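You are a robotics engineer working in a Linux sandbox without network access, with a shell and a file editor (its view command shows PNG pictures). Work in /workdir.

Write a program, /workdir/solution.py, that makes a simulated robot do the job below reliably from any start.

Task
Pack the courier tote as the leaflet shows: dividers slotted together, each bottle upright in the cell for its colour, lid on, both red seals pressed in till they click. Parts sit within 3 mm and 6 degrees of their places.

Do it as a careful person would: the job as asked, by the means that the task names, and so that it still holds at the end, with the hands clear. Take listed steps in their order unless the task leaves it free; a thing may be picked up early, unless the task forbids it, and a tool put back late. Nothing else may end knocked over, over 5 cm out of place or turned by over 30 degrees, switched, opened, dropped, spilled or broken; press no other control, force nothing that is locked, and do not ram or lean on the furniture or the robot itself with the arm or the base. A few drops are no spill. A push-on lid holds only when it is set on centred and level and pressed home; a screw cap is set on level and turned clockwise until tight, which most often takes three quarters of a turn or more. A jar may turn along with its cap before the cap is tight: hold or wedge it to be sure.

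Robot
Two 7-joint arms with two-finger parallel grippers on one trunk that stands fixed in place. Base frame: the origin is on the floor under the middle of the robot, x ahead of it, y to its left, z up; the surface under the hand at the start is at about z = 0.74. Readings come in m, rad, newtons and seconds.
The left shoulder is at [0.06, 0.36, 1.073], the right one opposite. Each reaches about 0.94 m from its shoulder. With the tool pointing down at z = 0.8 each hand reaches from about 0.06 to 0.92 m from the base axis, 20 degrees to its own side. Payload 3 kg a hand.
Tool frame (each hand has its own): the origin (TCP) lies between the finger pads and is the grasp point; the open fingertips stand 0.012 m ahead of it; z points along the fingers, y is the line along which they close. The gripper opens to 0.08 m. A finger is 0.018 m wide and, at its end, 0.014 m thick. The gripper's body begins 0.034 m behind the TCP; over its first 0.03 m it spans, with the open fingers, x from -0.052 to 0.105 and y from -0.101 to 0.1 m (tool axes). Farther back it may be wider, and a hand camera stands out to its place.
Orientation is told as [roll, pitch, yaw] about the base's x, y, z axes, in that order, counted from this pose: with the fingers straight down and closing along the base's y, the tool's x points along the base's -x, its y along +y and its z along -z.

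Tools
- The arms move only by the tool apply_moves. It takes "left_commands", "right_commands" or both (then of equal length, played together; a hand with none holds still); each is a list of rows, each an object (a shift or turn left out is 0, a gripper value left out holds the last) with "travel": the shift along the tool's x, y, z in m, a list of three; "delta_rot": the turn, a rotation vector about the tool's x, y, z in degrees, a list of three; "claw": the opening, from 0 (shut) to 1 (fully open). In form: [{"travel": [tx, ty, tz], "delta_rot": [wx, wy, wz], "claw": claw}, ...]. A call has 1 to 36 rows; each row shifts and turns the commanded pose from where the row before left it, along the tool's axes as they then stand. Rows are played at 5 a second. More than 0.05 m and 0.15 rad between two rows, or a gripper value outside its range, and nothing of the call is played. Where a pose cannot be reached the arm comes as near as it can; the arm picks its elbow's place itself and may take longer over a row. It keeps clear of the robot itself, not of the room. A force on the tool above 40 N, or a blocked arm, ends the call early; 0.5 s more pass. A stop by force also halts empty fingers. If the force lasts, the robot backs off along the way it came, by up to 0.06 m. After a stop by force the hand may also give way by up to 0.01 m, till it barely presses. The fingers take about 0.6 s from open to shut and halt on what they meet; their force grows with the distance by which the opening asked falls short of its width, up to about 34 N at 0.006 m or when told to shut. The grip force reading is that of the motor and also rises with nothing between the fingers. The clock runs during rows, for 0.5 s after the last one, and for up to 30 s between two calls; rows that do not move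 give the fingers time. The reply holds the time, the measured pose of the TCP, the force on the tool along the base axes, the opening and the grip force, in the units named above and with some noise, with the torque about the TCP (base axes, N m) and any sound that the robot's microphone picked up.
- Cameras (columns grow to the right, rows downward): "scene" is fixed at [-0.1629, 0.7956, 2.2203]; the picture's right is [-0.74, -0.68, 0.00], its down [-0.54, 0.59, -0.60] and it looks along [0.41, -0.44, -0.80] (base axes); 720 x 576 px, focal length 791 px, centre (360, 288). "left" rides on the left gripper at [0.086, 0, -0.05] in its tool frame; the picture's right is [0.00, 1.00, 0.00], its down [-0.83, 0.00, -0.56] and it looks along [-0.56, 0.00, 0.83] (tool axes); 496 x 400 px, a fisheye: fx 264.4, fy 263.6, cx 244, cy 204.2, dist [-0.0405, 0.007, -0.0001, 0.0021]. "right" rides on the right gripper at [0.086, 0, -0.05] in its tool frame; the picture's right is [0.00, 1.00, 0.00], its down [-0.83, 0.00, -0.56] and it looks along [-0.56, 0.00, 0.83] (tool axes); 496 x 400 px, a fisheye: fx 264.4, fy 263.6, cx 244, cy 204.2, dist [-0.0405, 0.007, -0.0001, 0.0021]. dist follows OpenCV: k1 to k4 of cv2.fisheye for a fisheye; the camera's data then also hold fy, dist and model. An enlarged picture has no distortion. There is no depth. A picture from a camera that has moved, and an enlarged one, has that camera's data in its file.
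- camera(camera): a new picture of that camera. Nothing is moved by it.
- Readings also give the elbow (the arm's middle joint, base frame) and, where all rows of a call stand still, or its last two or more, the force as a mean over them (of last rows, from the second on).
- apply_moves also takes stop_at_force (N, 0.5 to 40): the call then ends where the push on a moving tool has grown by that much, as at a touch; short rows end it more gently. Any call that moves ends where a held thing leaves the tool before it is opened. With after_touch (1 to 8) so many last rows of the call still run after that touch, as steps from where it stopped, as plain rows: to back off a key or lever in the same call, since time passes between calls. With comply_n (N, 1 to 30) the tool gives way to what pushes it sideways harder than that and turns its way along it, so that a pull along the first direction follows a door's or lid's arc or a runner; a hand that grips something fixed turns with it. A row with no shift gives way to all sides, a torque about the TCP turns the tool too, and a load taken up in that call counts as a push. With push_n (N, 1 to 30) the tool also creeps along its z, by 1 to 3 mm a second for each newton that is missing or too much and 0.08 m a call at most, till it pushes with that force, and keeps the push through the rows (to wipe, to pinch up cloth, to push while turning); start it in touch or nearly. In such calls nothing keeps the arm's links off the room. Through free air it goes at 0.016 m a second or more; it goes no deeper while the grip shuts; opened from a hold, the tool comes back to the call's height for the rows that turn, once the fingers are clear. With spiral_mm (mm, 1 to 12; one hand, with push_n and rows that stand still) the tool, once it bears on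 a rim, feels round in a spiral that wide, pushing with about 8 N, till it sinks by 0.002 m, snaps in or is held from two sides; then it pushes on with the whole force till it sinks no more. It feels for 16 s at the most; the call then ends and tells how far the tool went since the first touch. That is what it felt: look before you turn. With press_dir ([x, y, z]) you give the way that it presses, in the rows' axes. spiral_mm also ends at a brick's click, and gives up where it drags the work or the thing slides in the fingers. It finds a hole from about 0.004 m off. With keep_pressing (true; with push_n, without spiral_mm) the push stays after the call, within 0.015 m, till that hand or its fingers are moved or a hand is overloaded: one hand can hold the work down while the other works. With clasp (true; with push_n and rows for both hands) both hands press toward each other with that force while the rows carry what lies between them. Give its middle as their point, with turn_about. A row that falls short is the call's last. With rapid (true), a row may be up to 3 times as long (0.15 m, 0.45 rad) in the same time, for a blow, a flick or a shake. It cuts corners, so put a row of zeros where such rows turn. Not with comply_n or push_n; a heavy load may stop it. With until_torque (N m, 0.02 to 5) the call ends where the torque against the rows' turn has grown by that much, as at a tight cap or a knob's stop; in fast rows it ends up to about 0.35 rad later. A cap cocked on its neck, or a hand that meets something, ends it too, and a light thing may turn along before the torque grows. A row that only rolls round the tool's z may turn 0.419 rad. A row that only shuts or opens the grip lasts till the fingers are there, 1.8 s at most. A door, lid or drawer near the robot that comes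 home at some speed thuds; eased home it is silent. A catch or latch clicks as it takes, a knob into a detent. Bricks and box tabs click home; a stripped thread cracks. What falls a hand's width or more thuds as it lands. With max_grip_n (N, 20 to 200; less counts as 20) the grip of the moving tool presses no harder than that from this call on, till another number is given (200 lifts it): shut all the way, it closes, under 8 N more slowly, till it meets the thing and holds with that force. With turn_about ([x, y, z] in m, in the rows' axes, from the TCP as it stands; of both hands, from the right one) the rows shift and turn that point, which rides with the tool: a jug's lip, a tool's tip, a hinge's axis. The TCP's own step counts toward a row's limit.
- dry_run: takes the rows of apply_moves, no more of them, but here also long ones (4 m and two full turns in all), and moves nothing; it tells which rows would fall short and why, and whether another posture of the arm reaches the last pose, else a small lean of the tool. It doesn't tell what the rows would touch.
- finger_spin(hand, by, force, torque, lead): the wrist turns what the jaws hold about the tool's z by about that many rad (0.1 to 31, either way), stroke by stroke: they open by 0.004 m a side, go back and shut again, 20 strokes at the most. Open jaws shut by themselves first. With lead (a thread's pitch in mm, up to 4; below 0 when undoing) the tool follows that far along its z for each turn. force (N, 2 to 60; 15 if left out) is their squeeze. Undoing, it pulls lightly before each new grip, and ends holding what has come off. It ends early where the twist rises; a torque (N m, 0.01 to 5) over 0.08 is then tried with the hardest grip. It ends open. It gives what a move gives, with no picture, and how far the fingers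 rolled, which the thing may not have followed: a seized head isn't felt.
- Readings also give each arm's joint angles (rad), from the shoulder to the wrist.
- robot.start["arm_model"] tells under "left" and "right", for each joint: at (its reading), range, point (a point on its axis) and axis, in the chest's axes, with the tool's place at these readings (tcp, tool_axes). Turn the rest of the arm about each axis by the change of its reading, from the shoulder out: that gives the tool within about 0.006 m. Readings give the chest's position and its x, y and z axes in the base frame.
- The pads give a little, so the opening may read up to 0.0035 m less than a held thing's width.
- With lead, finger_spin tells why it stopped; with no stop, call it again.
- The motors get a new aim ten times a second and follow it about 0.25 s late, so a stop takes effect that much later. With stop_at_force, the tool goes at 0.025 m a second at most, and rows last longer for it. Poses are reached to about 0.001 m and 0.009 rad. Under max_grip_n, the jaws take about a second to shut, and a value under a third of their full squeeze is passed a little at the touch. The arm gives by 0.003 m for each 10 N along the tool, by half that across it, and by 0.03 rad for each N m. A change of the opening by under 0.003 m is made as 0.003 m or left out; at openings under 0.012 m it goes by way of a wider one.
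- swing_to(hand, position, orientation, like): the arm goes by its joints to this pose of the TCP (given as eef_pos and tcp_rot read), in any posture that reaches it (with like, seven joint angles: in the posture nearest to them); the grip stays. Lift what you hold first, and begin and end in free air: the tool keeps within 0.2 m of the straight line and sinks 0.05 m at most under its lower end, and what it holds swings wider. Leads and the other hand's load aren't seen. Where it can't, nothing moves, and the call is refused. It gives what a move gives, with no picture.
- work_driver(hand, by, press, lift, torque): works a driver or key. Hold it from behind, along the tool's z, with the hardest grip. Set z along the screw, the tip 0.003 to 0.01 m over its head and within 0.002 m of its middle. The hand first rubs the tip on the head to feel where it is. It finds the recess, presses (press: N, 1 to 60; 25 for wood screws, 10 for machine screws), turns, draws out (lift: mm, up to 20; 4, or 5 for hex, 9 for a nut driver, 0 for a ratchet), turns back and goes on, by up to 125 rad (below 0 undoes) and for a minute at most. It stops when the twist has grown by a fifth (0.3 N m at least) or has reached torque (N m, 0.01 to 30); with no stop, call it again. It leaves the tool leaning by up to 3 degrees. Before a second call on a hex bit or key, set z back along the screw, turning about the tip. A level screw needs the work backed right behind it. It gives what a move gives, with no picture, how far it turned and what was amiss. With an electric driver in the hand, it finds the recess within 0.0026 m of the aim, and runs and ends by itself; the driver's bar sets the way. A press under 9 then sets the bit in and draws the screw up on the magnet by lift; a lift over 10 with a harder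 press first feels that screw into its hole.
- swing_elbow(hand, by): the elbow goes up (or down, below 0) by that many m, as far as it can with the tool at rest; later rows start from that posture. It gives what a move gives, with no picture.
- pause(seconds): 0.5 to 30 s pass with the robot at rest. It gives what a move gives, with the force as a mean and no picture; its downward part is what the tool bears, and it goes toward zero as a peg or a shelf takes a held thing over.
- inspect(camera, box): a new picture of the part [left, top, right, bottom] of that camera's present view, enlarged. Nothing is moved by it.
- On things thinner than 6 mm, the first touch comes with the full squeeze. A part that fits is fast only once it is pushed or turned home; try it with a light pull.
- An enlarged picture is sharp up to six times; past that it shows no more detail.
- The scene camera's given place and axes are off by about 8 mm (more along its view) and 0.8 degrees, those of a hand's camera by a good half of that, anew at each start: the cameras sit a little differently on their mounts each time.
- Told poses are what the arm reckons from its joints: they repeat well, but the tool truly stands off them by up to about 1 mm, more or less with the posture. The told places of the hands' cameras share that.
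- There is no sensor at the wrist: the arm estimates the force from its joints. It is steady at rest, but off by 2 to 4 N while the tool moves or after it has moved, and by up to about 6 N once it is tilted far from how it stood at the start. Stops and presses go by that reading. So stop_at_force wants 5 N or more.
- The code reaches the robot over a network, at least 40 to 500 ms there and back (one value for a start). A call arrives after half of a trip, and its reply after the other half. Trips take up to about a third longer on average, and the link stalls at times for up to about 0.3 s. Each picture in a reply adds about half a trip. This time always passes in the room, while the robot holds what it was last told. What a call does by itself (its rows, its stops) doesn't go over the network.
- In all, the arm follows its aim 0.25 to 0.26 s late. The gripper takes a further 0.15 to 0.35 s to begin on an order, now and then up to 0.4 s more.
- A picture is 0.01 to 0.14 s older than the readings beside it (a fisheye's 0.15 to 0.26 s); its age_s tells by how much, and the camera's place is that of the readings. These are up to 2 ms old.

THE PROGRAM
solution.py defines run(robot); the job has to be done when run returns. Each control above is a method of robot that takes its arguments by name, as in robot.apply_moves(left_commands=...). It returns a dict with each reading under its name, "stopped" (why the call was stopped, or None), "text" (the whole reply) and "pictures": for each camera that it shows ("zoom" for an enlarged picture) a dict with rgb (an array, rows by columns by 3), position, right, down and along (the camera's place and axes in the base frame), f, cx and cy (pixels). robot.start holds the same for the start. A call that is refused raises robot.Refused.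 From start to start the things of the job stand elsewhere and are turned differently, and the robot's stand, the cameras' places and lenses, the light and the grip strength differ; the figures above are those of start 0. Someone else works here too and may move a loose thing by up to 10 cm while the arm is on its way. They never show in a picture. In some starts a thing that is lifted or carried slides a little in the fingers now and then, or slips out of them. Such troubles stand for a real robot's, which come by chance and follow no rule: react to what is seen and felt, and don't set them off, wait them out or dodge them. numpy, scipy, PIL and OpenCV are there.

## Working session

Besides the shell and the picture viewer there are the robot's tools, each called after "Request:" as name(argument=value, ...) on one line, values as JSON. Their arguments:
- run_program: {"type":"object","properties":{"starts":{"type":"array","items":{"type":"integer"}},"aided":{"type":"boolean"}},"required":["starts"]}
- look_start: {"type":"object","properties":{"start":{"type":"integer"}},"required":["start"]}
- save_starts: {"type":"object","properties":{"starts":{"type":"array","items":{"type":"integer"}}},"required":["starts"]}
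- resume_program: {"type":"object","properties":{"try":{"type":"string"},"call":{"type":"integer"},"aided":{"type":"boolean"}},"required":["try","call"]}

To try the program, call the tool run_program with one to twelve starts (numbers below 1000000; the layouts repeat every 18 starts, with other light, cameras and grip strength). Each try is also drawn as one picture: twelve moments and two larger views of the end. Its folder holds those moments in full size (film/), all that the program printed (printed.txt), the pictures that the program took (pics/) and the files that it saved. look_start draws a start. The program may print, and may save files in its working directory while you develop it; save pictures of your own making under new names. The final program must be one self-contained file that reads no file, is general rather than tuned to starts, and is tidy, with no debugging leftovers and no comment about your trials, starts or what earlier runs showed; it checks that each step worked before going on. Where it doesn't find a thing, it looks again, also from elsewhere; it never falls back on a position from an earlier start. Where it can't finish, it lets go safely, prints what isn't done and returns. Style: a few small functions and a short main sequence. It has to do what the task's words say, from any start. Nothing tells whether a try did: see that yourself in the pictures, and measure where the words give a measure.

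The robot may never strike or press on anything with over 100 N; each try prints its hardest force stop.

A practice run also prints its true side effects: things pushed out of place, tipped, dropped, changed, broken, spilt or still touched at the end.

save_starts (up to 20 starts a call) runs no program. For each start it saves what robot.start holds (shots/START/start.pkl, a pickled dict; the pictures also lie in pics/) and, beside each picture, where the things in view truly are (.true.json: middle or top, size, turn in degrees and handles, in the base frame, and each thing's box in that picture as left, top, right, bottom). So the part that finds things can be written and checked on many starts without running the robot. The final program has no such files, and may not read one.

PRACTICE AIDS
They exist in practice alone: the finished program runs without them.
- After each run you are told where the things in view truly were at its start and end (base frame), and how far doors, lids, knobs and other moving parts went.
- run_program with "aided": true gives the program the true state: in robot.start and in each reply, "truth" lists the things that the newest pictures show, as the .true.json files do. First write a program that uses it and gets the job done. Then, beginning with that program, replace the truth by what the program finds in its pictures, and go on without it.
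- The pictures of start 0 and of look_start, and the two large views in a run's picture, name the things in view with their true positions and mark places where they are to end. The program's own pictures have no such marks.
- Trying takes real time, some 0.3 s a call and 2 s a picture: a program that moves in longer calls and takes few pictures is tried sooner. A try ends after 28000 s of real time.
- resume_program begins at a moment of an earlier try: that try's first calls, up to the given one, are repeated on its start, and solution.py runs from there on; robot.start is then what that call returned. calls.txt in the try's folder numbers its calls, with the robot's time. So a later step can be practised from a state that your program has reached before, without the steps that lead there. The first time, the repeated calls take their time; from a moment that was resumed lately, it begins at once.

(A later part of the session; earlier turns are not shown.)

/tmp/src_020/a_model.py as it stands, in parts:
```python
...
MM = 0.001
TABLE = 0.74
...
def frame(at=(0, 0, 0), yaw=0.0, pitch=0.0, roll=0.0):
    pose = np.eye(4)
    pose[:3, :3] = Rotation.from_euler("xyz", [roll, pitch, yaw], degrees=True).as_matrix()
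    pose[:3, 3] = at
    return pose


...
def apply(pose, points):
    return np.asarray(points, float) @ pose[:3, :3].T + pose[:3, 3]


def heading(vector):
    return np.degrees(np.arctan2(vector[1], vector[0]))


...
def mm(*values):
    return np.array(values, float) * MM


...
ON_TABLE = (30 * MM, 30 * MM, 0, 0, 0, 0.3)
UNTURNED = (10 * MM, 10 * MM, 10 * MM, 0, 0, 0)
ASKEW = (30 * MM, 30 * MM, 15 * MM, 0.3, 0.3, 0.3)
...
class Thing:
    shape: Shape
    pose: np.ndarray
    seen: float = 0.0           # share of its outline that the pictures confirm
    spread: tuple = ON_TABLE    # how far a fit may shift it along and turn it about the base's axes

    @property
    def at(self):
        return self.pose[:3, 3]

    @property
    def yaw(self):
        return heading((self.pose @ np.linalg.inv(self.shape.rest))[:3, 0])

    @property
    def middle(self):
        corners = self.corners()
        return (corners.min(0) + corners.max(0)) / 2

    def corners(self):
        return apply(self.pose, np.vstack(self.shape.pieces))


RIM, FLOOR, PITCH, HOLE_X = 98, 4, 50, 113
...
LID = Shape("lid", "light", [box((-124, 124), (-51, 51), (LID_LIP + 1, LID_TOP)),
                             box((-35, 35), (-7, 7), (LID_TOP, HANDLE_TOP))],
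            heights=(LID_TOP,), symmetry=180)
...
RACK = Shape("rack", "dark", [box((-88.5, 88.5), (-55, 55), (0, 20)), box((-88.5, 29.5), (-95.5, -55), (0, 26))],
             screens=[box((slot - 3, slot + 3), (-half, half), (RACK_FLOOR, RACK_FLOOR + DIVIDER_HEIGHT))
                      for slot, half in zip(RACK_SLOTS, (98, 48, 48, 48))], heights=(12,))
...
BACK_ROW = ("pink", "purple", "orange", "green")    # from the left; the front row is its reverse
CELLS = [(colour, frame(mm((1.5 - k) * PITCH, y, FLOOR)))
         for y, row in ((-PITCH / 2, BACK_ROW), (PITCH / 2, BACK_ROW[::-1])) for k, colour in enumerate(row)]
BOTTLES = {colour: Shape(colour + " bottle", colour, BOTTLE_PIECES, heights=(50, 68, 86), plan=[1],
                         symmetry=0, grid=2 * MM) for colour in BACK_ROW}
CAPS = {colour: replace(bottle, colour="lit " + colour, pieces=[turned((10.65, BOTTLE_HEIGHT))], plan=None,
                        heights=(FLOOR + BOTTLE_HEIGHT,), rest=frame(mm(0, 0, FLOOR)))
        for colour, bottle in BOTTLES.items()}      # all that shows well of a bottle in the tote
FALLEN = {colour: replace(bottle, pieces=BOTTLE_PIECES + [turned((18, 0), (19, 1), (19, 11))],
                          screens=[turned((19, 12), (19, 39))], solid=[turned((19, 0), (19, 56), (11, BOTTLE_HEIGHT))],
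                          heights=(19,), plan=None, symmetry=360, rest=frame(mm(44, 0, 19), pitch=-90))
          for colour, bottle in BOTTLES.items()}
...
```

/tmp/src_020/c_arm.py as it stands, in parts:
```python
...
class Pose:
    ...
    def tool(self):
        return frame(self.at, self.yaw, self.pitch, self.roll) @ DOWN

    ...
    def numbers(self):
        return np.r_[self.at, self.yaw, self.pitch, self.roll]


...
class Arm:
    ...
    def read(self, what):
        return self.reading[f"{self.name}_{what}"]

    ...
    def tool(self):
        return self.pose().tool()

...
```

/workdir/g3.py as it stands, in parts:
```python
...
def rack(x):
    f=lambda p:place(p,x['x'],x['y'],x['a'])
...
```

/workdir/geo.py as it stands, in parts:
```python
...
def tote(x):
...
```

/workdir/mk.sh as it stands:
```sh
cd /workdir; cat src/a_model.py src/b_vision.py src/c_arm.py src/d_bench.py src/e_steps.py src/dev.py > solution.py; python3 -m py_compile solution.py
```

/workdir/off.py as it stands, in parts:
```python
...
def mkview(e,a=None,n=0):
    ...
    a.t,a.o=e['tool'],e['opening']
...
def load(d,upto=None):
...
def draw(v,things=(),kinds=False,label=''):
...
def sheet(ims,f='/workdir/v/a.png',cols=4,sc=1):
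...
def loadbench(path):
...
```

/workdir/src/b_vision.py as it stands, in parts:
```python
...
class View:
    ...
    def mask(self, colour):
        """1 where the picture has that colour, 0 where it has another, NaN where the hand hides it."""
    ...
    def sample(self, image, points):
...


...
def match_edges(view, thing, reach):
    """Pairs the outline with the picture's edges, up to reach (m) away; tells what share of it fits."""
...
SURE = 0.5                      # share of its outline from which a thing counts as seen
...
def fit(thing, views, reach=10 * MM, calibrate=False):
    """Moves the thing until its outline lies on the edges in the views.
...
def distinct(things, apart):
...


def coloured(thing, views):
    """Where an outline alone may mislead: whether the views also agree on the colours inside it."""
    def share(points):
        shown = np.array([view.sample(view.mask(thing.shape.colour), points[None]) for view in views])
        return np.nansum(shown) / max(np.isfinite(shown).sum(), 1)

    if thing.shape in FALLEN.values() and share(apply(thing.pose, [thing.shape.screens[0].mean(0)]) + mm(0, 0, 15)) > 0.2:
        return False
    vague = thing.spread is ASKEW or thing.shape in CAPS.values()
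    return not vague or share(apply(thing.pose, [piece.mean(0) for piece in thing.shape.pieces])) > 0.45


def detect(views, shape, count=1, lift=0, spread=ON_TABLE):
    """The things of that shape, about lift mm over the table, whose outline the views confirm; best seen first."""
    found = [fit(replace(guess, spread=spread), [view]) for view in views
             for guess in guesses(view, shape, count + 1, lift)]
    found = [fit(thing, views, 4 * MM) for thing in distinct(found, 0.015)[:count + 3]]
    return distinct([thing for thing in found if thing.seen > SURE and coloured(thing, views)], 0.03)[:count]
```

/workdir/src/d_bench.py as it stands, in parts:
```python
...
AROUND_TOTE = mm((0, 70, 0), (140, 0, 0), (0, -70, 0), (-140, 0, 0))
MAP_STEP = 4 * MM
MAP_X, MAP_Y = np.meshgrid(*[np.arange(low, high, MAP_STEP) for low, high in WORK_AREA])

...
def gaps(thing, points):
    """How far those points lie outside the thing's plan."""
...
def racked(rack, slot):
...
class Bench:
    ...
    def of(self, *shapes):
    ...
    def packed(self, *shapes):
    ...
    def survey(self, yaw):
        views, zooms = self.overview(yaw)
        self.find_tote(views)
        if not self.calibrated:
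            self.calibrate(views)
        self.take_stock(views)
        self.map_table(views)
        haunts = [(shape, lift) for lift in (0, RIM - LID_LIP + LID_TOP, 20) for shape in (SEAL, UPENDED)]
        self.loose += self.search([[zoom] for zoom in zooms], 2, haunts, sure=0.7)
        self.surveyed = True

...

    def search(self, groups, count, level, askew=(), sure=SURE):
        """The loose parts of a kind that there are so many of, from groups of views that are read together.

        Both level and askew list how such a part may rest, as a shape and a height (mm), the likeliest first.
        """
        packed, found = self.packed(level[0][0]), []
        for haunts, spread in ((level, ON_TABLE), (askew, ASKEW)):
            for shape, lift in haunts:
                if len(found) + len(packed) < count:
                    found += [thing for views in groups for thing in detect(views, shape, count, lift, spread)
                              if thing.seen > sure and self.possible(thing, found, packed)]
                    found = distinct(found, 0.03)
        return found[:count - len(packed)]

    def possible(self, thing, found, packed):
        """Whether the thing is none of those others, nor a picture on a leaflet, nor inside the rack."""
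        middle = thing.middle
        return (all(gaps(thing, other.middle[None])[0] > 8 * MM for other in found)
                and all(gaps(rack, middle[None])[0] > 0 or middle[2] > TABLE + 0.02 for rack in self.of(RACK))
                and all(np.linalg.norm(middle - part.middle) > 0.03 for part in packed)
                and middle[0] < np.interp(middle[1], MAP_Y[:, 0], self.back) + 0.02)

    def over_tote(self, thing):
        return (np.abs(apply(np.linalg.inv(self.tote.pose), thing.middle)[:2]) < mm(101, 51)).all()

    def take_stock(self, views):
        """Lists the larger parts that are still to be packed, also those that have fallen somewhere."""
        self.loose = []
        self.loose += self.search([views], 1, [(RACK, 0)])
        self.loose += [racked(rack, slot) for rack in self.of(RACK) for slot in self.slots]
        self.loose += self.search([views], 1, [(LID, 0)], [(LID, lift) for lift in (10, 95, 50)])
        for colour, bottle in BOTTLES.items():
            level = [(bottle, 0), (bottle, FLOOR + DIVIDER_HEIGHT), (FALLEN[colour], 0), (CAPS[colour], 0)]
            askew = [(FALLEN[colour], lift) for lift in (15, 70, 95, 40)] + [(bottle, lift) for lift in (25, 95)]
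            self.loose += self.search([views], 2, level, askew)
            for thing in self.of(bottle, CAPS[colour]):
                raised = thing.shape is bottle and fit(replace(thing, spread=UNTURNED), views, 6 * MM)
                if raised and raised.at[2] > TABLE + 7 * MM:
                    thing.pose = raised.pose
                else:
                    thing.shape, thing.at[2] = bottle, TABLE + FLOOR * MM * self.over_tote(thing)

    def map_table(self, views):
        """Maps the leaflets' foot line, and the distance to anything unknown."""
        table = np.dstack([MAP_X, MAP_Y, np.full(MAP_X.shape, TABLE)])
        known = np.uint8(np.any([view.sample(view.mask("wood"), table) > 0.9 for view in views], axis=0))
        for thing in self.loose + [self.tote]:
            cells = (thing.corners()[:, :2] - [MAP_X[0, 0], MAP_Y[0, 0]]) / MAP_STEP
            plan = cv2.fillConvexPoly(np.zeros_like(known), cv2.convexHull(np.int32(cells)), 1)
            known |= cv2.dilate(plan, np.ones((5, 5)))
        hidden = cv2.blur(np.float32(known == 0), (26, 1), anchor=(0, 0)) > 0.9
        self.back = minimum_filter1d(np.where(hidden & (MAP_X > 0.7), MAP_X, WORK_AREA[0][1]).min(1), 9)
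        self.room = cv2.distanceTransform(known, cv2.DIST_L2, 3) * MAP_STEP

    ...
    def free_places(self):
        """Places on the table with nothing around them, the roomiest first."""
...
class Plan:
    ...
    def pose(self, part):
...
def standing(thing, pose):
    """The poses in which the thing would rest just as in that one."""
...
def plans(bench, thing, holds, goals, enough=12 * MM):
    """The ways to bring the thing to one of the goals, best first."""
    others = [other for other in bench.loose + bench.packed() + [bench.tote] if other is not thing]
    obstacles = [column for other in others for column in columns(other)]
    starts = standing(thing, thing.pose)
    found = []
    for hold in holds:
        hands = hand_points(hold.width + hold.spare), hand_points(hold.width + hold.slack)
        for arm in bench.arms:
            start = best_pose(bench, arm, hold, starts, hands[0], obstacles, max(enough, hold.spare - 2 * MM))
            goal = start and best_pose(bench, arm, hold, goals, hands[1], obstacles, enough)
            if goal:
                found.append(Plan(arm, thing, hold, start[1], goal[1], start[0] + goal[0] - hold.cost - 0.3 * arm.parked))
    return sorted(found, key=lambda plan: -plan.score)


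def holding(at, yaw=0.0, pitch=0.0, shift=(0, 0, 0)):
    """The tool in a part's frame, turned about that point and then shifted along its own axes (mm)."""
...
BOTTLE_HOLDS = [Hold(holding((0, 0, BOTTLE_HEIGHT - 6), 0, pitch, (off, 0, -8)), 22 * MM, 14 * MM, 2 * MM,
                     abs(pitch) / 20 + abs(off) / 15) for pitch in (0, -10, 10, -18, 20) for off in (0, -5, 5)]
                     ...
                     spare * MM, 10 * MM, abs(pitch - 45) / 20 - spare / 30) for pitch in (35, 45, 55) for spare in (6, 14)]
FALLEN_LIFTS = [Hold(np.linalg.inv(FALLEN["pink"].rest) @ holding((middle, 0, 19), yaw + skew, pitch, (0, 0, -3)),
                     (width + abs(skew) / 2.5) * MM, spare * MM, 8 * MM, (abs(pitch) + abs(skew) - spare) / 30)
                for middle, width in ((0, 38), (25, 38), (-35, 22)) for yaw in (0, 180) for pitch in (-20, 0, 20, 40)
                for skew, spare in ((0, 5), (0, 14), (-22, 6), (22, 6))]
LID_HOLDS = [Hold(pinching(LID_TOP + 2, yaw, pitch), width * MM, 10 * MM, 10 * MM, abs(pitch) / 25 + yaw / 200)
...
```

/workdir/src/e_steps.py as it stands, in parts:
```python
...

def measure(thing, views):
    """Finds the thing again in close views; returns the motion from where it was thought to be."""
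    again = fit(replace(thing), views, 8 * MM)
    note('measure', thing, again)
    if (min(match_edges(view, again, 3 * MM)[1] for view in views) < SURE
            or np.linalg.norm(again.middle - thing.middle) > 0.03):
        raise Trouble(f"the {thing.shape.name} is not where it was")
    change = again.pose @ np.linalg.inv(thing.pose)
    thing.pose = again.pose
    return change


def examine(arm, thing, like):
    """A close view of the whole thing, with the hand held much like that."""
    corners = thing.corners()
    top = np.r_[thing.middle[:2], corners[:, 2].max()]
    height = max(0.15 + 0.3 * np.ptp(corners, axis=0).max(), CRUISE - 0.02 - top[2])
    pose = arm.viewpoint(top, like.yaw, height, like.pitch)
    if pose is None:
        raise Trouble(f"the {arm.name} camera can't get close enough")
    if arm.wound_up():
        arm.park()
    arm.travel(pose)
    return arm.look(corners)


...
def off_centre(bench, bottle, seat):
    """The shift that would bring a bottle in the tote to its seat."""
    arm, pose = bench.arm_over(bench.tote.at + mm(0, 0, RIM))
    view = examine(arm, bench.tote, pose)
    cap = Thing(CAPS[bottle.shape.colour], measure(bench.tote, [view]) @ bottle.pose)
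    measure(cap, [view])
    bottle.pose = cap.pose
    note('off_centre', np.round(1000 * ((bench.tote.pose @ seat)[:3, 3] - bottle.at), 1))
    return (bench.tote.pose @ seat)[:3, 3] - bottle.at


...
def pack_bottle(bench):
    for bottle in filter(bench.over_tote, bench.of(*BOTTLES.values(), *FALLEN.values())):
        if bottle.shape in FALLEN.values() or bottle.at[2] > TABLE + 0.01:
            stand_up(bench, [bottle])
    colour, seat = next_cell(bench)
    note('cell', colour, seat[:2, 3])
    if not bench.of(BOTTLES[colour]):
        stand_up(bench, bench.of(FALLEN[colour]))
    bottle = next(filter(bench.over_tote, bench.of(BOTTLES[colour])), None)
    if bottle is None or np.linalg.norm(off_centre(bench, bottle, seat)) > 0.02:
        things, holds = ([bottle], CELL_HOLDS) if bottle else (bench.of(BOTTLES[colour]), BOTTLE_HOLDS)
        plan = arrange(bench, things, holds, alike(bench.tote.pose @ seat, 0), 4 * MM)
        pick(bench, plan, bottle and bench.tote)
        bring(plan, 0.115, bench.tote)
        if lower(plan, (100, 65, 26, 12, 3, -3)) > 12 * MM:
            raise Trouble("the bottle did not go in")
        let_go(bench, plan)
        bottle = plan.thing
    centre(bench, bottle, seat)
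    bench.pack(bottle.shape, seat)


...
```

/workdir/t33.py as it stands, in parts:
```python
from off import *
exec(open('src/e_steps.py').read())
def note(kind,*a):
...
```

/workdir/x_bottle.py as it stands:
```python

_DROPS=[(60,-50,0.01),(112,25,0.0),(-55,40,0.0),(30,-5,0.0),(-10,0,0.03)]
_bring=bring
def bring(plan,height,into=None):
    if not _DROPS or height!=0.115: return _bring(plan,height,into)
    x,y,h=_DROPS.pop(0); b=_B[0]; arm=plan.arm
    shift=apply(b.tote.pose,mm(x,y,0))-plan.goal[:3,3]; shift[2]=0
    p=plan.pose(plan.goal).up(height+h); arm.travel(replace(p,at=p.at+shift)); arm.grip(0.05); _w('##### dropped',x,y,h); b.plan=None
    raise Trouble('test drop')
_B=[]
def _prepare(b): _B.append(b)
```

```bash
cd /workdir && python3 - <<'E'
import re
def sub(f,a,b,n=1):
    s=open(f).read(); assert s.count(a)==n,(f,a,s.count(a)); open(f,'w').write(s.replace(a,b))
D='src/d_bench.py'; V='src/b_vision.py'; S='src/e_steps.py'
s=open(D).read()
a=s.index('    def search(self'); b=s.index('    def map_table')
s=s[:a]+'''    def search(self, groups, count, level, askew=(), sure=SURE):
        """Lists the loose parts of a kind that there are so many of, from groups of views that are read together.

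        Both level and askew tell how such a part may rest, as a shape and a height (mm), the likeliest first.
        """
        known, found = [thing for thing in self.packed() + self.loose if thing.shape.name == level[0][0].name], []
        for haunts, spread in ((level, ON_TABLE), (askew, ASKEW)):
            for shape, lift in haunts:
                if len(found) + len(known) < count:
                    found += [thing for views in groups for thing in detect(views, shape, count, lift, spread)
                              if thing.seen > sure and self.possible(thing, found + known)]
                    found = distinct(found, 0.03)
        self.loose += found[:count - len(known)]

    def possible(self, thing, others):
        """Whether the thing is none of those others, nor a picture on a leaflet, nor inside the rack."""
        middle = thing.middle
        return (all(gaps(thing, other.middle[None])[0] > 8 * MM for other in others)
                and all(gaps(rack, middle[None])[0] > 0 or middle[2] > TABLE + 0.02 for rack in self.of(RACK))
                and middle[0] < np.interp(middle[1], MAP_Y[:, 0], self.back) + 0.02)

    def in_tote(self, thing):
        return (np.abs(apply(np.linalg.inv(self.tote.pose), thing.middle)[:2]) < mm(101, 51)).all()

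    def take_stock(self, views):
        """Lists the larger parts that are still to be packed, also those that have fallen somewhere."""
        self.loose = []
        self.search([views], 1, [(RACK, 0)])
        self.loose += [racked(rack, slot) for rack in self.of(RACK) for slot in self.slots]
        self.search([views], 1, [(LID, 0)], [(LID, lift) for lift in (10, 95, 50)])
        for colour, bottle in BOTTLES.items():
            self.loose += tumbled(views, colour, apply(self.tote.pose, OVER_TOTE)) if self.seats else []
            self.search([views], 2, [(bottle, 0), (FALLEN[colour], 0), (CAPS[colour], 0)],
                        [(FALLEN[colour], 15), (FALLEN[colour], 40), (bottle, 25)])
            for thing in self.of(bottle, CAPS[colour]):
                raised = thing.shape is bottle and fit(replace(thing, spread=UNTURNED), views, 6 * MM)
                if raised and raised.at[2] > TABLE + 7 * MM:
                    thing.pose = raised.pose
                else:
                    thing.shape, thing.at[2] = bottle, TABLE + FLOOR * MM * self.in_tote(thing)

'''+s[b:]
open(D,'w').write(s)
sub(D,"self.loose += self.search([[zoom]","self.search([[zoom]")
sub(D,"MAP_STEP = 4 * MM\n","OVER_TOTE = mm(*product(range(-130, 131, 4), range(-70, 71, 4), range(RIM - 2, 160, 4)))\nMAP_STEP = 4 * MM\n")
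s=open(V).read()
a=s.index('def coloured'); b=s.index('def detect(views')
s=s[:a]+'''def votes(views, colour, points):
    """For each point, the share of the views that show the colour there."""
    shown = np.array([view.sample(view.mask(colour), points[:, None])[:, 0] for view in views])
    return np.nansum(shown, axis=0) / np.maximum(np.isfinite(shown).sum(0), 2)


def coloured(thing, views):
    """Where an outline alone may mislead: whether the views also agree on the colours inside it."""
    shape = thing.shape
    cores, labels = ([apply(thing.pose, piece.mean(0)) for piece in pieces] for pieces in (shape.pieces, shape.screens))
    if shape in FALLEN.values() and votes(views, shape.colour, labels + mm(0, 0, 15))[0] > 0.2:
        return False
    vague = thing.spread is ASKEW or shape in CAPS.values()
    return not vague or votes(views, shape.colour, np.array(cores)).mean() > 0.45


'''+s[b:]+'''

def tumbled(views, colour, space):
    """The bottle of that colour, if any, that reaches into the space (a cloud of points) at any slant."""
    blob = space[votes(views, colour, space) > 0.85]
    if len(blob) < 5:
        return []
    tries = [Thing(FALLEN[colour], frame(blob.mean(0), yaw, -tilt) @ frame(mm(0, 0, -58)), spread=ASKEW)
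             for yaw in range(0, 360, 45) for tilt in (40, 80)]
    best = max((fit(fit(guess, views, 16 * MM), views, 5 * MM) for guess in tries),
               key=lambda thing: sum(match_edges(view, thing, 1.5 * MM)[1] for view in views))
    axis = best.pose[:3, 2]
    tilt = np.degrees(np.arccos(axis[2]))
    best.shape, best.pose = (BOTTLES if tilt < 40 else FALLEN)[colour], frame(best.at, heading(-axis), -tilt)
    return [best] if best.seen > SURE else []
'''
open(V,'w').write(s)
sub(S,'''    for bottle in filter(bench.over_tote, bench.of(*BOTTLES.values(), *FALLEN.values())):
        if bottle.shape in FALLEN.values() or bottle.at[2] > TABLE + 0.01:
''','''    for bottle in bench.of(*BOTTLES.values(), *FALLEN.values()):
        if bottle.corners()[:, 2].max() > TABLE + RIM * MM:
''')
sub(S,"bench.over_tote","bench.in_tote")
sub(S,"def measure(thing, views):","def measure(thing, views, sure=SURE):")
sub(S,"for view in views) < SURE\n","for view in views) < sure\n")
sub(S,"measure(cap, [view])","measure(cap, [view], 0.75)")
sub(D,'''holding((middle, 0, 19), yaw + skew, pitch, (0, 0, -3)),
                     (width + abs(skew) / 2.5) * MM, spare * MM, 8 * MM, (abs(pitch) + abs(skew) - spare) / 30)
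                for middle, width in ((0, 38), (25, 38), (-35, 22)) for yaw in (0, 180) for pitch in (-20, 0, 20, 40)
                for skew, spare in ((0, 5), (0, 14), (-22, 6), (22, 6))]''','''holding((middle, 0, 19), yaw + skew, pitch, (0, 0, -back)),
                     (width + abs(skew) / 2.5) * MM, spare * MM, 8 * MM, (abs(pitch) + abs(skew) - spare + 4 * back) / 30)
                for middle, width, back in ((0, 38, 3), (25, 38, 3), (-35, 22, 3), (-37, 22, 8)) for yaw in (0, 180)
                for pitch in (-20, 0, 20, 40) for skew, spare in ((0, 5), (0, 14), (-22, 6), (22, 6))]''')
sub(D,"- spare + 4 * back) / 30","- spare + 4 * back - 12) / 30")
E
python3 -c "print(66*36*16)"; time OMP_NUM_THREADS=1 python3 tstock.py 02 2>&1 | cut -c1-230
```

```text
38016
multiprocessing.pool.RemoteTraceback: 
"""
Traceback (most recent call last):
  File "/workdir/tstock.py", line 17, in one
    t0=time.process_time(); b.take_stock(vs); out=['%.0fs %dv'%(time.process_time()-t0,len(vs))]
                            ~~~~~~~~~~~~^^^^
  File "<string>", line 822, in take_stock
  File "<string>", line 424, in tumbled
  File "<string>", line 399, in votes
  File "<string>", line 234, in sample
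cv2.error: OpenCV(4.12.0) /io/opencv/modules/imgproc/src/imgwarp.cpp:1713: error: (-215:Assertion failed) dst.cols < SHRT_MAX && dst.rows < SHRT_MAX && src.cols < SHRT_MAX && src.rows < SHRT_MAX in function 'remap'

"""

The above exception was the direct cause of the following exception:

Traceback (most recent call last):
  File "/workdir/tstock.py", line 32, in <module>
    for f,o in p.imap(one,sorted(glob.glob('/tmp/sv/%s*.pkl'%(sys.argv[1] if len(sys.argv)>1 else '')))):
               ~~~~~~^^^^^^^^^^^^^^^^^^^^^^^^^^^^^^^^^^^^^^^^^^^^^^^^^^^^^^^^^^^^^^^^^^^^^^^^^^^^^^^^^^^
cv2.error: OpenCV(4.12.0) /io/opencv/modules/imgproc/src/imgwarp.cpp:1713: error: (-215:Assertion failed) dst.cols < SHRT_MAX && dst.rows < SHRT_MAX && src.cols < SHRT_MAX && src.rows < SHRT_MAX in function 'remap'

real	0m8.709s
user	0m16.073s
sys	0m0.297s
```

```bash
cd /workdir && sed -i 's/range(-130, 131, 4), range(-70, 71, 4), range(RIM - 2, 160, 4)/range(-130, 131, 5), range(-70, 71, 5), range(RIM - 2, 160, 5)/' src/d_bench.py && cat > t40.py <<'E'
from tstock import *
for f in sorted(glob.glob('/tmp/sv/*.pkl'))[20::3]:
    E,T=pickle.load(open(f,'rb')); vs=[mkview(e) for e in E]; t=next(t for t in T if 'courier' in t['name']); tote=frame((*t['centre'][:2],TABLE),t['yaw']); g=apply(tote,OVER_TOTE)
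    print(f[8:],len(vs),[(c,np.bincount(np.int32(np.round((g[votes(vs,c,g)>0.85][:,2]-TABLE-0.096)/0.005)))[:4].tolist()) for c in BACK_ROW])
E
python3 t40.py
```

```text
011_start30_908.pkl 8 [('pink', [25, 12, 3]), ('purple', [25, 14, 4]), ('orange', [16, 7, 4]), ('green', [26, 13, 5])]
011_start35_744.pkl 8 [('pink', [9, 2]), ('purple', [20, 10, 1]), ('orange', [6]), ('green', [14, 4])]
014_start24_433.pkl 9 [('pink', [12, 4]), ('purple', [16, 6]), ('orange', []), ('green', [])]
014_start30_969.pkl 8 [('pink', []), ('purple', []), ('orange', []), ('green', [])]
014_start37_408.pkl 8 [('pink', [12, 4]), ('purple', [14, 5]), ('orange', []), ('green', [])]
014_start40_1036.pkl 8 [('pink', [9]), ('purple', [16, 2]), ('orange', [13, 2]), ('green', [21, 5])]
014_start40_657.pkl 8 [('pink', [7]), ('purple', [9, 2]), ('orange', [2]), ('green', [])]
014_start49_849.pkl 8 [('pink', []), ('purple', []), ('orange', []), ('green', [])]
015_start36_900.pkl 8 [('pink', []), ('purple', []), ('orange', []), ('green', [])]
015_start40_599.pkl 8 [('pink', [6]), ('purple', [8, 1]), ('orange', [3]), ('green', [])]
015_start44_690.pkl 8 [('pink', [10, 5]), ('purple', [26, 15, 1]), ('orange', [16, 3]), ('green', [27, 13])]
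015_start52_341.pkl 8 [('pink', []), ('purple', []), ('orange', []), ('green', [])]
021_start55_1237.pkl 12 [('pink', [9, 1]), ('purple', [8, 1]), ('orange', [18, 26, 37, 40]), ('green', [16, 1])]
021_start55_1561.pkl 12 [('pink', [9, 2]), ('purple', [9, 4]), ('orange', [25, 29, 37, 40]), ('green', [20, 4])]
021_start55_1850.pkl 12 [('pink', [9, 1]), ('purple', [8, 1]), ('orange', [15, 26, 38, 40]), ('green', [17, 2])]
022_start55_1028.pkl 12 [('pink', [9, 1]), ('purple', [10, 2]), ('orange', [50, 32, 19, 11]), ('green', [19, 3])]
022_start55_1326.pkl 13 [('pink', [8]), ('purple', [9, 2]), ('orange', [42, 27, 12, 8]), ('green', [21, 7])]
022_start55_1607.pkl 12 [('pink', [8]), ('purple', [8, 2]), ('orange', [44, 30, 14, 10]), ('green', [18, 2])]
022_start55_1933.pkl 12 [('pink', [8, 2]), ('purple', [9, 2]), ('orange', [44, 20, 8, 4]), ('green', [21, 6])]
022_start55_2412.pkl 12 [('pink', [10, 2]), ('purple', [11, 5, 0, 0]), ('orange', [44, 26, 15, 7]), ('green', [9, 2])]
022_start55_2806.pkl 13 [('pink', [9, 1]), ('purple', [62, 52, 35, 18]), ('orange', [44, 39, 27, 20]), ('green', [22, 3])]
022_start55_3135.pkl 13 [('pink', [10, 2]), ('purple', [64, 54, 37, 18]), ('orange', [45, 35, 30, 18]), ('green', [25, 6])]
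022_start55_3452.pkl 12 [('pink', [10, 1]), ('purple', [60, 51, 35, 20]), ('orange', [43, 34, 24, 17]), ('green', [21, 2])]
```

```bash
cd /workdir && python3 - <<'E'
def sub(f,a,b,n=1):
    s=open(f).read(); assert s.count(a)==n,(f,a,s.count(a)); open(f,'w').write(s.replace(a,b))
D='src/d_bench.py'; V='src/b_vision.py'; S='src/e_steps.py'
sub(D,'''            self.loose += tumbled(views, colour, apply(self.tote.pose, OVER_TOTE)) if self.seats else []
''','''            space = apply(self.tote.pose, OVER_TOTE)
            for part in self.packed(bottle):
                space = space[gaps(part, space) > -4 * MM]
            self.loose += tumbled(views, colour, space)
''')
sub(V,"return [best] if best.seen > SURE else []","return [best] if best.seen > SURE and best.top > space[:, 2].min() else []")
sub('src/a_model.py','''    def corners(self):''','''    @property
    def top(self):
        return self.corners()[:, 2].max()

    def corners(self):''')
sub(S,"bottle.corners()[:, 2].max() > TABLE + RIM * MM","bottle.top > TABLE + (RIM - 2) * MM")
sub(S,"top = np.r_[thing.middle[:2], corners[:, 2].max()]","top = np.r_[thing.middle[:2], thing.top]")
E
time OMP_NUM_THREADS=1 python3 tstock.py  2>&1 | cut -c1-230 | grep "|"
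```

```text
011_start20_929 20s 9v | ok orange F [0.493, 0.146, 0.759] 0.52
011_start29_1074 12s 8v | FALSE purple Ua [0.425, -0.034, 0.822] 0.58
014_start24_433 13s 9v | ok orange F [0.68, 0.098, 0.759] 0.79
014_start44_419 13s 9v | ok orange F [0.532, -0.395, 0.759] 0.75
014_start51_341 13s 8v | ok pink b F [0.654, -0.236, 0.759] 0.61
015_start37_586 10s 8v | ok purple F [0.406, -0.234, 0.759] 0.82
015_start44_690 8s 8v | ok pink b F [0.671, -0.399, 0.759] 0.66
015_start51_724 8s 8v | ok pink b F [0.643, -0.305, 0.759] 0.82
021_start55_1025 20s 12v | ok orange Ua [0.606, -0.082, 0.848] 0.85
021_start55_1126 20s 12v | ok orange Ua [0.606, -0.082, 0.848] 0.88
021_start55_1237 21s 12v | ok orange Ua [0.606, -0.082, 0.848] 0.95
021_start55_1344 20s 12v | ok orange Ua [0.606, -0.082, 0.848] 0.87
021_start55_1443 20s 12v | ok orange Ua [0.606, -0.082, 0.848] 0.90
021_start55_1561 20s 12v | ok orange Ua [0.606, -0.082, 0.848] 0.87
021_start55_1649 19s 12v | ok orange Ua [0.606, -0.082, 0.848] 0.85
021_start55_1761 19s 12v | ok orange Ua [0.606, -0.082, 0.848] 0.85
021_start55_1850 21s 12v | ok orange Ua [0.606, -0.083, 0.848] 0.90
021_start55_733 16s 12v | ok orange F [0.486, -0.061, 0.759] 0.56
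021_start55_933 19s 12v | ok orange Ua [0.606, -0.082, 0.848] 0.85
022_start55_1028 20s 12v | ok orange Fa [0.587, -0.054, 0.823] 0.88
022_start55_1121 18s 12v | ok orange Fa [0.587, -0.054, 0.822] 0.93
022_start55_1235 20s 13v | ok orange Fa [0.587, -0.054, 0.821] 0.88
022_start55_1326 22s 13v | ok orange Fa [0.587, -0.054, 0.822] 0.89
022_start55_1423 20s 13v | ok orange Fa [0.587, -0.054, 0.822] 0.86
022_start55_1512 16s 12v | ok orange Fa [0.587, -0.054, 0.821] 0.85
022_start55_1607 16s 12v | ok orange Fa [0.587, -0.054, 0.821] 0.94
022_start55_1719 18s 13v | ok orange Fa [0.587, -0.054, 0.821] 0.93
022_start55_1816 17s 12v | ok orange Fa [0.587, -0.054, 0.821] 0.90
022_start55_1933 19s 12v | ok orange Fa [0.588, -0.054, 0.821] 0.87
022_start55_2049 22s 13v | ok orange Fa [0.588, -0.054, 0.822] 0.88
022_start55_2186 25s 13v | ok purple F [0.677, 0.082, 0.759] 0.80 | ok orange Fa [0.588, -0.054, 0.821] 0.91
022_start55_2412 30s 12v | ok purple Ua [0.56, 0.061, 0.882] 0.81 | ok orange Fa [0.587, -0.055, 0.821] 0.93
022_start55_2525 28s 12v | ok purple Ua [0.56, 0.061, 0.882] 0.87 | ok orange Fa [0.587, -0.055, 0.821] 0.82
022_start55_2698 24s 12v | ok purple Fa [0.615, -0.094, 0.824] 0.85 | ok orange Fa [0.584, -0.054, 0.824] 0.75
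022_start55_2806 24s 13v | ok purple Fa [0.615, -0.094, 0.824] 0.87 | ok orange Fa [0.584, -0.054, 0.824] 0.94
022_start55_2909 24s 13v | ok purple Fa [0.615, -0.094, 0.824] 0.87 | ok orange Fa [0.585, -0.054, 0.824] 0.81
022_start55_3031 23s 13v | ok purple Fa [0.615, -0.095, 0.824] 0.82 | ok orange Fa [0.583, -0.055, 0.823] 0.69
022_start55_3135 22s 13v | ok purple Fa [0.615, -0.095, 0.824] 0.85 | ok orange Fa [0.582, -0.055, 0.823] 1.00
022_start55_3236 24s 14v | ok purple Fa [0.615, -0.095, 0.824] 0.80 | ok orange Fa [0.583, -0.055, 0.823] 1.00
022_start55_3345 23s 13v | ok purple Fa [0.615, -0.095, 0.824] 0.84 | ok orange Fa [0.583, -0.055, 0.823] 0.70
022_start55_3452 22s 12v | ok purple Fa [0.615, -0.095, 0.824] 0.81 | ok orange Fa [0.582, -0.055, 0.823] 0.88
real	9m4.580s
user	17m38.319s
sys	0m1.802s
```

```bash
cd /workdir && cat > t41.py <<'E'
from tstock import *
E,T=pickle.load(open('/tmp/sv/011_start29_1074.pkl','rb')); vs=[mkview(e) for e in E]; t=next(t for t in T if 'courier' in t['name']); tote=frame((*t['centre'][:2],TABLE),t['yaw']); g=apply(tote,OVER_TOTE)
print([(t['name'],t['centre']) for t in T if 'purple' in t['name']], t)
b=g[votes(vs,'purple',g)>0.85]; print(np.round(b,3).tolist())
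for c,seat in CELLS:
    if c=='purple': b=b[gaps(Thing(BOTTLES[c],tote@seat),b)>-0.004]
print(b); th=tumbled(vs,'purple',np.vstack([b,g[:1]])); print([(t.pose,t.seen,np.mean([match_edges(v,t,1.5*MM)[1] for v in vs])) for t in th])
sheet([draw(v,th) for v in vs],sc=0.7)
E
python3 t41.py
```

```text
[('purple bottle', [0.414, 0.03, 0.787]), ('purple bottle', [0.432, -0.038, 0.787])] {'name': 'courier tote', 'centre': [0.423, -0.004, 0.789], 'size': [0.248, 0.102, 0.098], 'yaw': -30.0, 'tilt': 0, 'foot_top_z': [0.74, 0.838]}
[[0.405, 0.035, 0.836], [0.408, 0.039, 0.836], [0.407, 0.028, 0.836], [0.41, 0.033, 0.836], [0.41, 0.033, 0.841], [0.412, 0.037, 0.836], [0.415, 0.041, 0.836], [0.409, 0.021, 0.836], [0.411, 0.026, 0.836], [0.411, 0.026, 0.841], [0.414, 0.03, 0.836], [0.414, 0.03, 0.841], [0.416, 0.034, 0.836], [0.416, 0.034, 0.841], [0.419, 0.039, 0.836], [0.411, 0.015, 0.856], [0.413, 0.019, 0.851], [0.416, 0.023, 0.836], [0.418, 0.028, 0.836], [0.421, 0.032, 0.836], [0.421, 0.032, 0.841], [0.415, 0.012, 0.841], [0.415, 0.012, 0.846], [0.415, 0.012, 0.851], [0.415, 0.012, 0.856], [0.415, 0.012, 0.861], [0.418, 0.016, 0.846], [0.418, 0.016, 0.851], [0.418, 0.016, 0.856], [0.42, 0.021, 0.846], [0.42, 0.021, 0.851], [0.423, 0.025, 0.846], [0.417, -0.024, 0.841], [0.417, -0.024, 0.846], [0.414, -0.039, 0.886], [0.414, -0.039, 0.891], [0.414, -0.039, 0.896], [0.417, -0.035, 0.891], [0.417, -0.035, 0.896], [0.419, -0.031, 0.896], [0.422, -0.026, 0.841], [0.422, -0.026, 0.846], [0.422, -0.026, 0.851], [0.424, -0.022, 0.841], [0.424, -0.022, 0.846], [0.424, -0.022, 0.851], [0.424, -0.022, 0.856], [0.427, -0.018, 0.836], [0.427, -0.018, 0.841], [0.427, -0.018, 0.846], [0.427, -0.018, 0.851], [0.427, -0.018, 0.856], [0.427, -0.018, 0.861], [0.418, -0.042, 0.886], [0.421, -0.037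, 0.891], [0.421, -0.037, 0.896], [0.423, -0.033, 0.891], [0.423, -0.033, 0.896], [0.426, -0.029, 0.851], [0.428, -0.024, 0.846], [0.428, -0.024, 0.851], [0.428, -0.024, 0.856], [0.431, -0.02, 0.846], [0.431, -0.02, 0.851], [0.431, -0.02, 0.856], [0.423, -0.044, 0.836], [0.425, -0.04, 0.836], [0.425, -0.04, 0.841], [0.428, -0.036, 0.836], [0.428, -0.036, 0.841], [0.43, -0.031, 0.836], [0.427, -0.047, 0.836], [0.43, -0.042, 0.836], [0.43, -0.042, 0.841], [0.432, -0.038, 0.836], [0.432, -0.038, 0.841], [0.435, -0.034, 0.836], [0.435, -0.034, 0.841], [0.431, -0.049, 0.836], [0.434, -0.045, 0.836], [0.436, -0.041, 0.836], [0.436, -0.041, 0.841], [0.439, -0.036, 0.836], [0.441, -0.043, 0.836]]
[[ 0.41067949  0.01466025  0.856     ]
 [ 0.41500962  0.01216025  0.841     ]
 [ 0.41500962  0.01216025  0.846     ]
 [ 0.41500962  0.01216025  0.851     ]
 [ 0.41500962  0.01216025  0.856     ]
 [ 0.41500962  0.01216025  0.861     ]
 [ 0.41733013 -0.02382051  0.841     ]
 [ 0.41733013 -0.02382051  0.846     ]
 [ 0.41416025 -0.03931089  0.886     ]
 [ 0.41416025 -0.03931089  0.891     ]
 [ 0.41416025 -0.03931089  0.896     ]
 [ 0.41666025 -0.03498076  0.891     ]
 [ 0.41666025 -0.03498076  0.896     ]
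 [ 0.41916025 -0.03065064  0.896     ]
 [ 0.42166025 -0.02632051  0.841     ]
 [ 0.42166025 -0.02632051  0.846     ]
 [ 0.42166025 -0.02632051  0.851     ]
 [ 0.42416025 -0.02199038  0.841     ]
 [ 0.42416025 -0.02199038  0.846     ]
 [ 0.42416025 -0.02199038  0.851     ]
 [ 0.42416025 -0.02199038  0.856     ]
 [ 0.42666025 -0.01766025  0.836     ]
 [ 0.42666025 -0.01766025  0.841     ]
 [ 0.42666025 -0.01766025  0.846     ]
 [ 0.42666025 -0.01766025  0.851     ]
 [ 0.42666025 -0.01766025  0.856     ]
 [ 0.42666025 -0.01766025  0.861     ]
 [ 0.43099038 -0.02016025  0.846     ]
 [ 0.43099038 -0.02016025  0.851     ]
 [ 0.43099038 -0.02016025  0.856     ]]
[]
```

View /workdir/v/a.png

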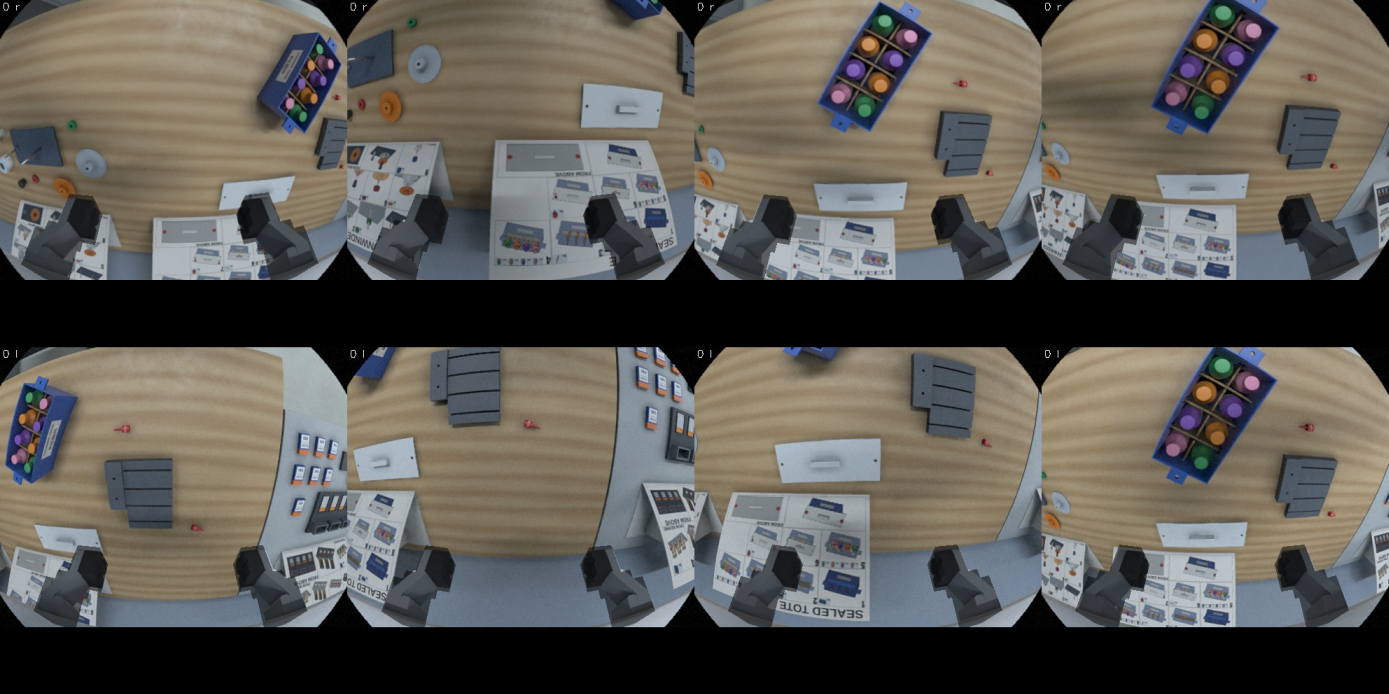

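```bash
cd /workdir && python3 - <<'E'
def sub(f,a,b,n=1):
    s=open(f).read(); assert s.count(a)==n,(f,a,s.count(a)); open(f,'w').write(s.replace(a,b))
D='src/d_bench.py'; V='src/b_vision.py'; S='src/e_steps.py'
sub(D,'''            space = apply(self.tote.pose, OVER_TOTE)
            for part in self.packed(bottle):
                space = space[gaps(part, space) > -4 * MM]
            self.loose += tumbled(views, colour, space)
''','''            space, packed = apply(self.tote.pose, OVER_TOTE), self.packed(bottle)
            if self.seats and len(packed) < 2:
                self.loose += tumbled(views, colour, space[gaps(packed[0], space) > -4 * MM] if packed else space)
''')
sub(V,"if best.seen > SURE and best.top","if best.seen > 0.65 and best.top")
E
cat > t42.py <<'E'
from t33 import *
for t in sys.argv[1:]:
    f=glob.glob('/tmp/sv/02*_%s.pkl'%t)[0]; E,T=pickle.load(open(f,'rb')); vs=[mkview(e) for e in E]
    bf=min(glob.glob('/workdir/runs/%s/bench*.pkl'%f[8:].rsplit('_',1)[0]),key=lambda p:abs(int(p.split('bench')[1][:-4])-int(t)-20))
    b=loadbench(bf); b.seats=b.seats[:9]; b.take_stock(vs); b.map_table(vs)
    for th in b.of(*BOTTLES.values(),*FALLEN.values()):
        if th.top>TABLE+0.096:
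            up=th.shape in BOTTLES.values(); print(t,th.shape.name,up,np.round(th.middle,3))
            goals=[pose for at in b.free_places()[:3] for yaw in range(0,360,45) for pose in standing(th,frame(at,yaw)@th.shape.rest)][:24]
            for p in plans(b,th,BOTTLE_HOLDS if up else FALLEN_LIFTS,goals)[:3]:
                print('   ',p.arm.name,'%.2f'%p.score,np.round(p.pose(p.start).numbers(),3),np.round(p.hold.tool[:3,3]*1000),round(p.hold.width*1000),round(p.hold.spare*1000))
E
python3 t42.py 933 939 1719 2412 2698 3135
```

```text
933 orange bottle True [ 0.606 -0.082  0.868]
    left 4.40 [ 6.0600e-01 -8.2000e-02  8.9300e-01 -8.2249e+01 -5.3200e-01  0.0000e+00] [ 0.  0. 89.] 22 14
    right 4.40 [ 0.606 -0.082  0.893 22.75   0.138 -0.513] [ 0.  0. 89.] 22 14
    left 4.07 [  0.606  -0.087   0.893 -82.249  -0.532   0.   ] [ 5.  0. 89.] 22 14Traceback (most recent call last):
  File "/workdir/t42.py", line 3, in <module>
    f=glob.glob('/tmp/sv/02*_%s.pkl'%t)[0]; E,T=pickle.load(open(f,'rb')); vs=[mkview(e) for e in E]
      ~~~~~~~~~~~~~~~~~~~~~~~~~~~~~~~~~^^^
IndexError: list index out of range
```

```bash
cd /workdir && sed -i 's/^from t33 import \*/from t33 import *\nnp.set_printoptions(suppress=True)/' t42.py; ls /tmp/sv | grep ^022 | head -3; python3 t42.py 1028 1719 2412 2698 3135
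```

```text
022_start55_1028.pkl
022_start55_1121.pkl
022_start55_1235.pkl
1028 orange bottle False [ 0.59  -0.056  0.819]
    left 2.94 [   0.581   -0.028    0.851 -101.743   32.207  -14.744] [ 8.  0. 81.] 31 6
    right 2.87 [  0.579  -0.023   0.852 104.535   4.912   0.   ] [ 6.  0. 86.] 22 14
    right 2.57 [  0.579  -0.023   0.852 104.535   4.912   0.   ] [ 6.  0. 86.] 22 5
1719 orange bottle False [ 0.59  -0.056  0.817]
2412 purple bottle True [0.56  0.061 0.902]
    left 4.31 [   0.56     0.06     0.927 -128.835    0.423    0.113] [ 0.  0. 89.] 22 14
    left 4.07 [   0.563    0.064    0.927 -128.835    0.423    0.113] [-5.  0. 89.] 22 14
    left 4.00 [   0.557    0.056    0.927 -128.835    0.423    0.113] [ 5.  0. 89.] 22 14
2412 orange bottle False [ 0.591 -0.057  0.818]
2698 purple bottle False [ 0.612 -0.096  0.82 ]
2698 orange bottle False [ 0.586 -0.057  0.821]
    left 3.53 [  0.578  -0.031   0.857 -76.643  23.49    0.   ] [ 8.  0. 84.] 22 14
    right 3.47 [  0.578  -0.029   0.851 103.357  -3.49    0.   ] [ 2.  0. 81.] 22 14
    left 3.23 [  0.578  -0.031   0.857 -76.643  23.49    0.   ] [ 8.  0. 84.] 22 5
3135 purple bottle False [ 0.611 -0.097  0.821]
3135 orange bottle False [ 0.585 -0.057  0.82 ]
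    left 3.53 [  0.576  -0.031   0.856 -75.893  21.922  -0.   ] [ 8.  0. 84.] 22 14
    left 3.23 [  0.576  -0.031   0.856 -75.893  21.922  -0.   ] [ 8.  0. 84.] 22 5
    right 2.80 [  0.576  -0.028   0.856 104.107  -1.922   0.   ] [ 6.  0. 86.] 22 14
```

```bash
cd /workdir && python3 - <<'E'
def sub(f,a,b,n=1):
    s=open(f).read(); assert s.count(a)==n,(f,a,s.count(a)); open(f,'w').write(s.replace(a,b))
D='src/d_bench.py'; V='src/b_vision.py'; S='src/e_steps.py'
sub(D,'''    starts = standing(thing, thing.pose)
''','''    starts = standing(thing, thing.pose)
    if thing.shape in FALLEN.values() and thing.spread is ASKEW:
        starts = [thing.pose @ frame(yaw=roll) for roll in (0, 10, -10, 20, -20)]
''')
E
time python3 t42.py 1028 1719 2412 2698 3135
```

```text
1028 orange bottle False [ 0.59  -0.056  0.819]
    right 3.53 [  0.581  -0.025   0.852 108.066 -15.341   8.473] [ 8.  0. 84.] 22 14
    right 3.23 [  0.581  -0.025   0.852 108.066 -15.341   8.473] [ 8.  0. 84.] 22 5
    left 3.16 [  0.581  -0.025   0.852 -71.934  15.341  -8.473] [ 8.  0. 84.] 22 14
1719 orange bottle False [ 0.59  -0.056  0.817]
    right 2.83 [  0.582  -0.023   0.847 110.889 -10.049  17.686] [ 8.  0. 84.] 22 14
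    right 2.75 [  0.582  -0.023   0.847 110.889 -10.049  17.686] [ 8.  0. 84.] 22 5
    left 2.45 [  0.582  -0.023   0.847 -69.111  10.049 -17.686] [ 8.  0. 84.] 22 14
2412 purple bottle True [0.56  0.061 0.902]
    left 4.31 [   0.56     0.06     0.927 -128.835    0.423    0.113] [ 0.  0. 89.] 22 14
    left 4.07 [   0.563    0.064    0.927 -128.835    0.423    0.113] [-5.  0. 89.] 22 14
    left 4.00 [   0.557    0.056    0.927 -128.835    0.423    0.113] [ 5.  0. 89.] 22 14
2412 orange bottle False [ 0.591 -0.057  0.818]
    right 3.05 [  0.582  -0.023   0.847 110.934 -10.018  17.689] [ 8.  0. 84.] 22 5
    right 2.83 [  0.582  -0.023   0.847 110.934 -10.018  17.689] [ 8.  0. 84.] 22 14
    left 2.26 [  0.583  -0.026   0.846 -75.888  28.97  -20.   ] [ 8.  0. 81.] 22 14
2698 purple bottle False [ 0.612 -0.096  0.82 ]
2698 orange bottle False [ 0.586 -0.057  0.821]
    left 4.19 [  0.579  -0.03    0.851 -72.924  23.725  -7.91 ] [ 3.  0. 80.] 22 14
    left 3.63 [  0.579  -0.03    0.851 -69.261  24.428 -15.815] [ 3.  0. 80.] 22 5
    right 3.59 [  0.579  -0.03    0.851 -69.261  24.428 -15.815] [ 3.  0. 80.] 22 14
3135 purple bottle False [ 0.611 -0.097  0.821]
3135 orange bottle False [ 0.585 -0.057  0.82 ]
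    left 3.53 [  0.576  -0.031   0.856 -75.893  21.922  -0.   ] [ 8.  0. 84.] 22 14
    left 3.49 [  0.577  -0.03    0.85  -68.599  22.873 -16.034] [ 3.  0. 80.] 22 14
    right 3.47 [  0.576  -0.029   0.85  110.521  -2.339   7.43 ] [ 2.  0. 81.] 22 14
real	2m32.543s
user	2m33.101s
sys	0m0.366s
```

```bash
cd /workdir && sed -i 's/^_DROPS=.*/_DROPS=[(-55,40,0.0),(30,-5,0.0),(-10,20,0.03)]/' x_bottle.py; python3 mkres.py 015_start55 9 x_bottle.py && python3 -m py_compile solution.py
```

```text
(no output)
```

Request:
resume_program(try="021_start55", call=525, aided=true)

```text
start 55: the program ran to its end; ended at 2401 s after 900 calls; force stops 0; side effects: none; picture: runs/023_start55/film.png
truly, at the start (base frame, m): courier tote middle [0.608, -0.04, 0.789], turned 103.0 degrees; long divider middle [0.583, 0.222, 0.775], turned -105.0 degrees; short divider middle [0.455, 0.256, 0.775], turned -105.0 degrees; short divider middle [0.498, 0.245, 0.775], turned -105.0 degrees; short divider middle [0.54, 0.233, 0.775], turned -105.0 degrees; green bottle middle [0.817, -0.341, 0.783], turned 121.0 degrees; green bottle middle [0.783, -0.243, 0.783], turned 61.0 degrees; orange bottle middle [0.518, -0.376, 0.783], turned -9.0 degrees; orange bottle middle [0.602, -0.232, 0.783], turned 149.0 degrees; purple bottle middle [0.417, -0.283, 0.783], turned 61.0 degrees; purple bottle middle [0.439, 0.022, 0.783], turned 94.0 degrees; pink bottle middle [0.697, -0.253, 0.783], turned -97.0 degrees; pink bottle middle [0.349, -0.083, 0.783], turned -97.0 degrees; tote lid middle [0.755, -0.03, 0.753], turned -90.0 degrees; red seal middle [0.714, 0.333, 0.748], turned 172.0 degrees; red seal middle [0.745, 0.159, 0.748], turned -84.0 degrees
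truly, at the end (base frame, m): courier tote middle [0.619, -0.031, 0.789], turned 104.0 degrees; long divider middle [0.619, -0.031, 0.774], turned -76.0 degrees; short divider middle [0.608, 0.017, 0.774], turned -166.0 degrees; short divider middle [0.619, -0.031, 0.774], turned -166.0 degrees; short divider middle [0.631, -0.08, 0.774], turned -166.0 degrees; green bottle middle [0.578, 0.034, 0.787], turned -89.0 degrees; green bottle middle [0.666, -0.1, 0.787], turned -157.0 degrees; orange bottle middle [0.632, -0.093, 0.824], turned -82.0 degrees; orange bottle middle [0.653, -0.047, 0.787], turned 169.0 degrees; purple bottle middle [0.417, -0.283, 0.783], turned 61.0 degrees; purple bottle middle [0.639, -0.001, 0.787], turned 63.0 degrees; pink bottle middle [0.626, 0.046, 0.787], turned -39.0 degrees; pink bottle middle [0.349, -0.083, 0.783], turned -97.0 degrees; tote lid middle [0.755, -0.03, 0.753], turned -90.0 degrees; red seal middle [0.714, 0.333, 0.748], turned 172.0 degrees; red seal middle [0.745, 0.159, 0.748], turned -84.0 degrees
Starting this step over: test drop.
Starting this step over: the hand met something on its way to the orange bottle.
Starting this step over: the orange bottle is not where it was.
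Starting this step over: the orange bottle is not where it was.
Starting this step over: the hand met something on its way to the orange bottle.
Starting this step over: the hand met something on its way to the orange bottle.
Starting this step over: the orange bottle is not where it was.
Starting this step over: the orange bottle is not where it was.
Starting this step over: the left arm fell short.
Starting this step over: the hand met something on its way to the orange bottle.
Starting this step over: the hand met something on its way to the orange bottle.
Starting this step over: the hand met something on its way to the orange bottle.
Not done: bottle, bottle, bottle, check of the cells, lid, seal, seal
sim 2401 s, cpu 452 s, 900 calls, 430 views
```

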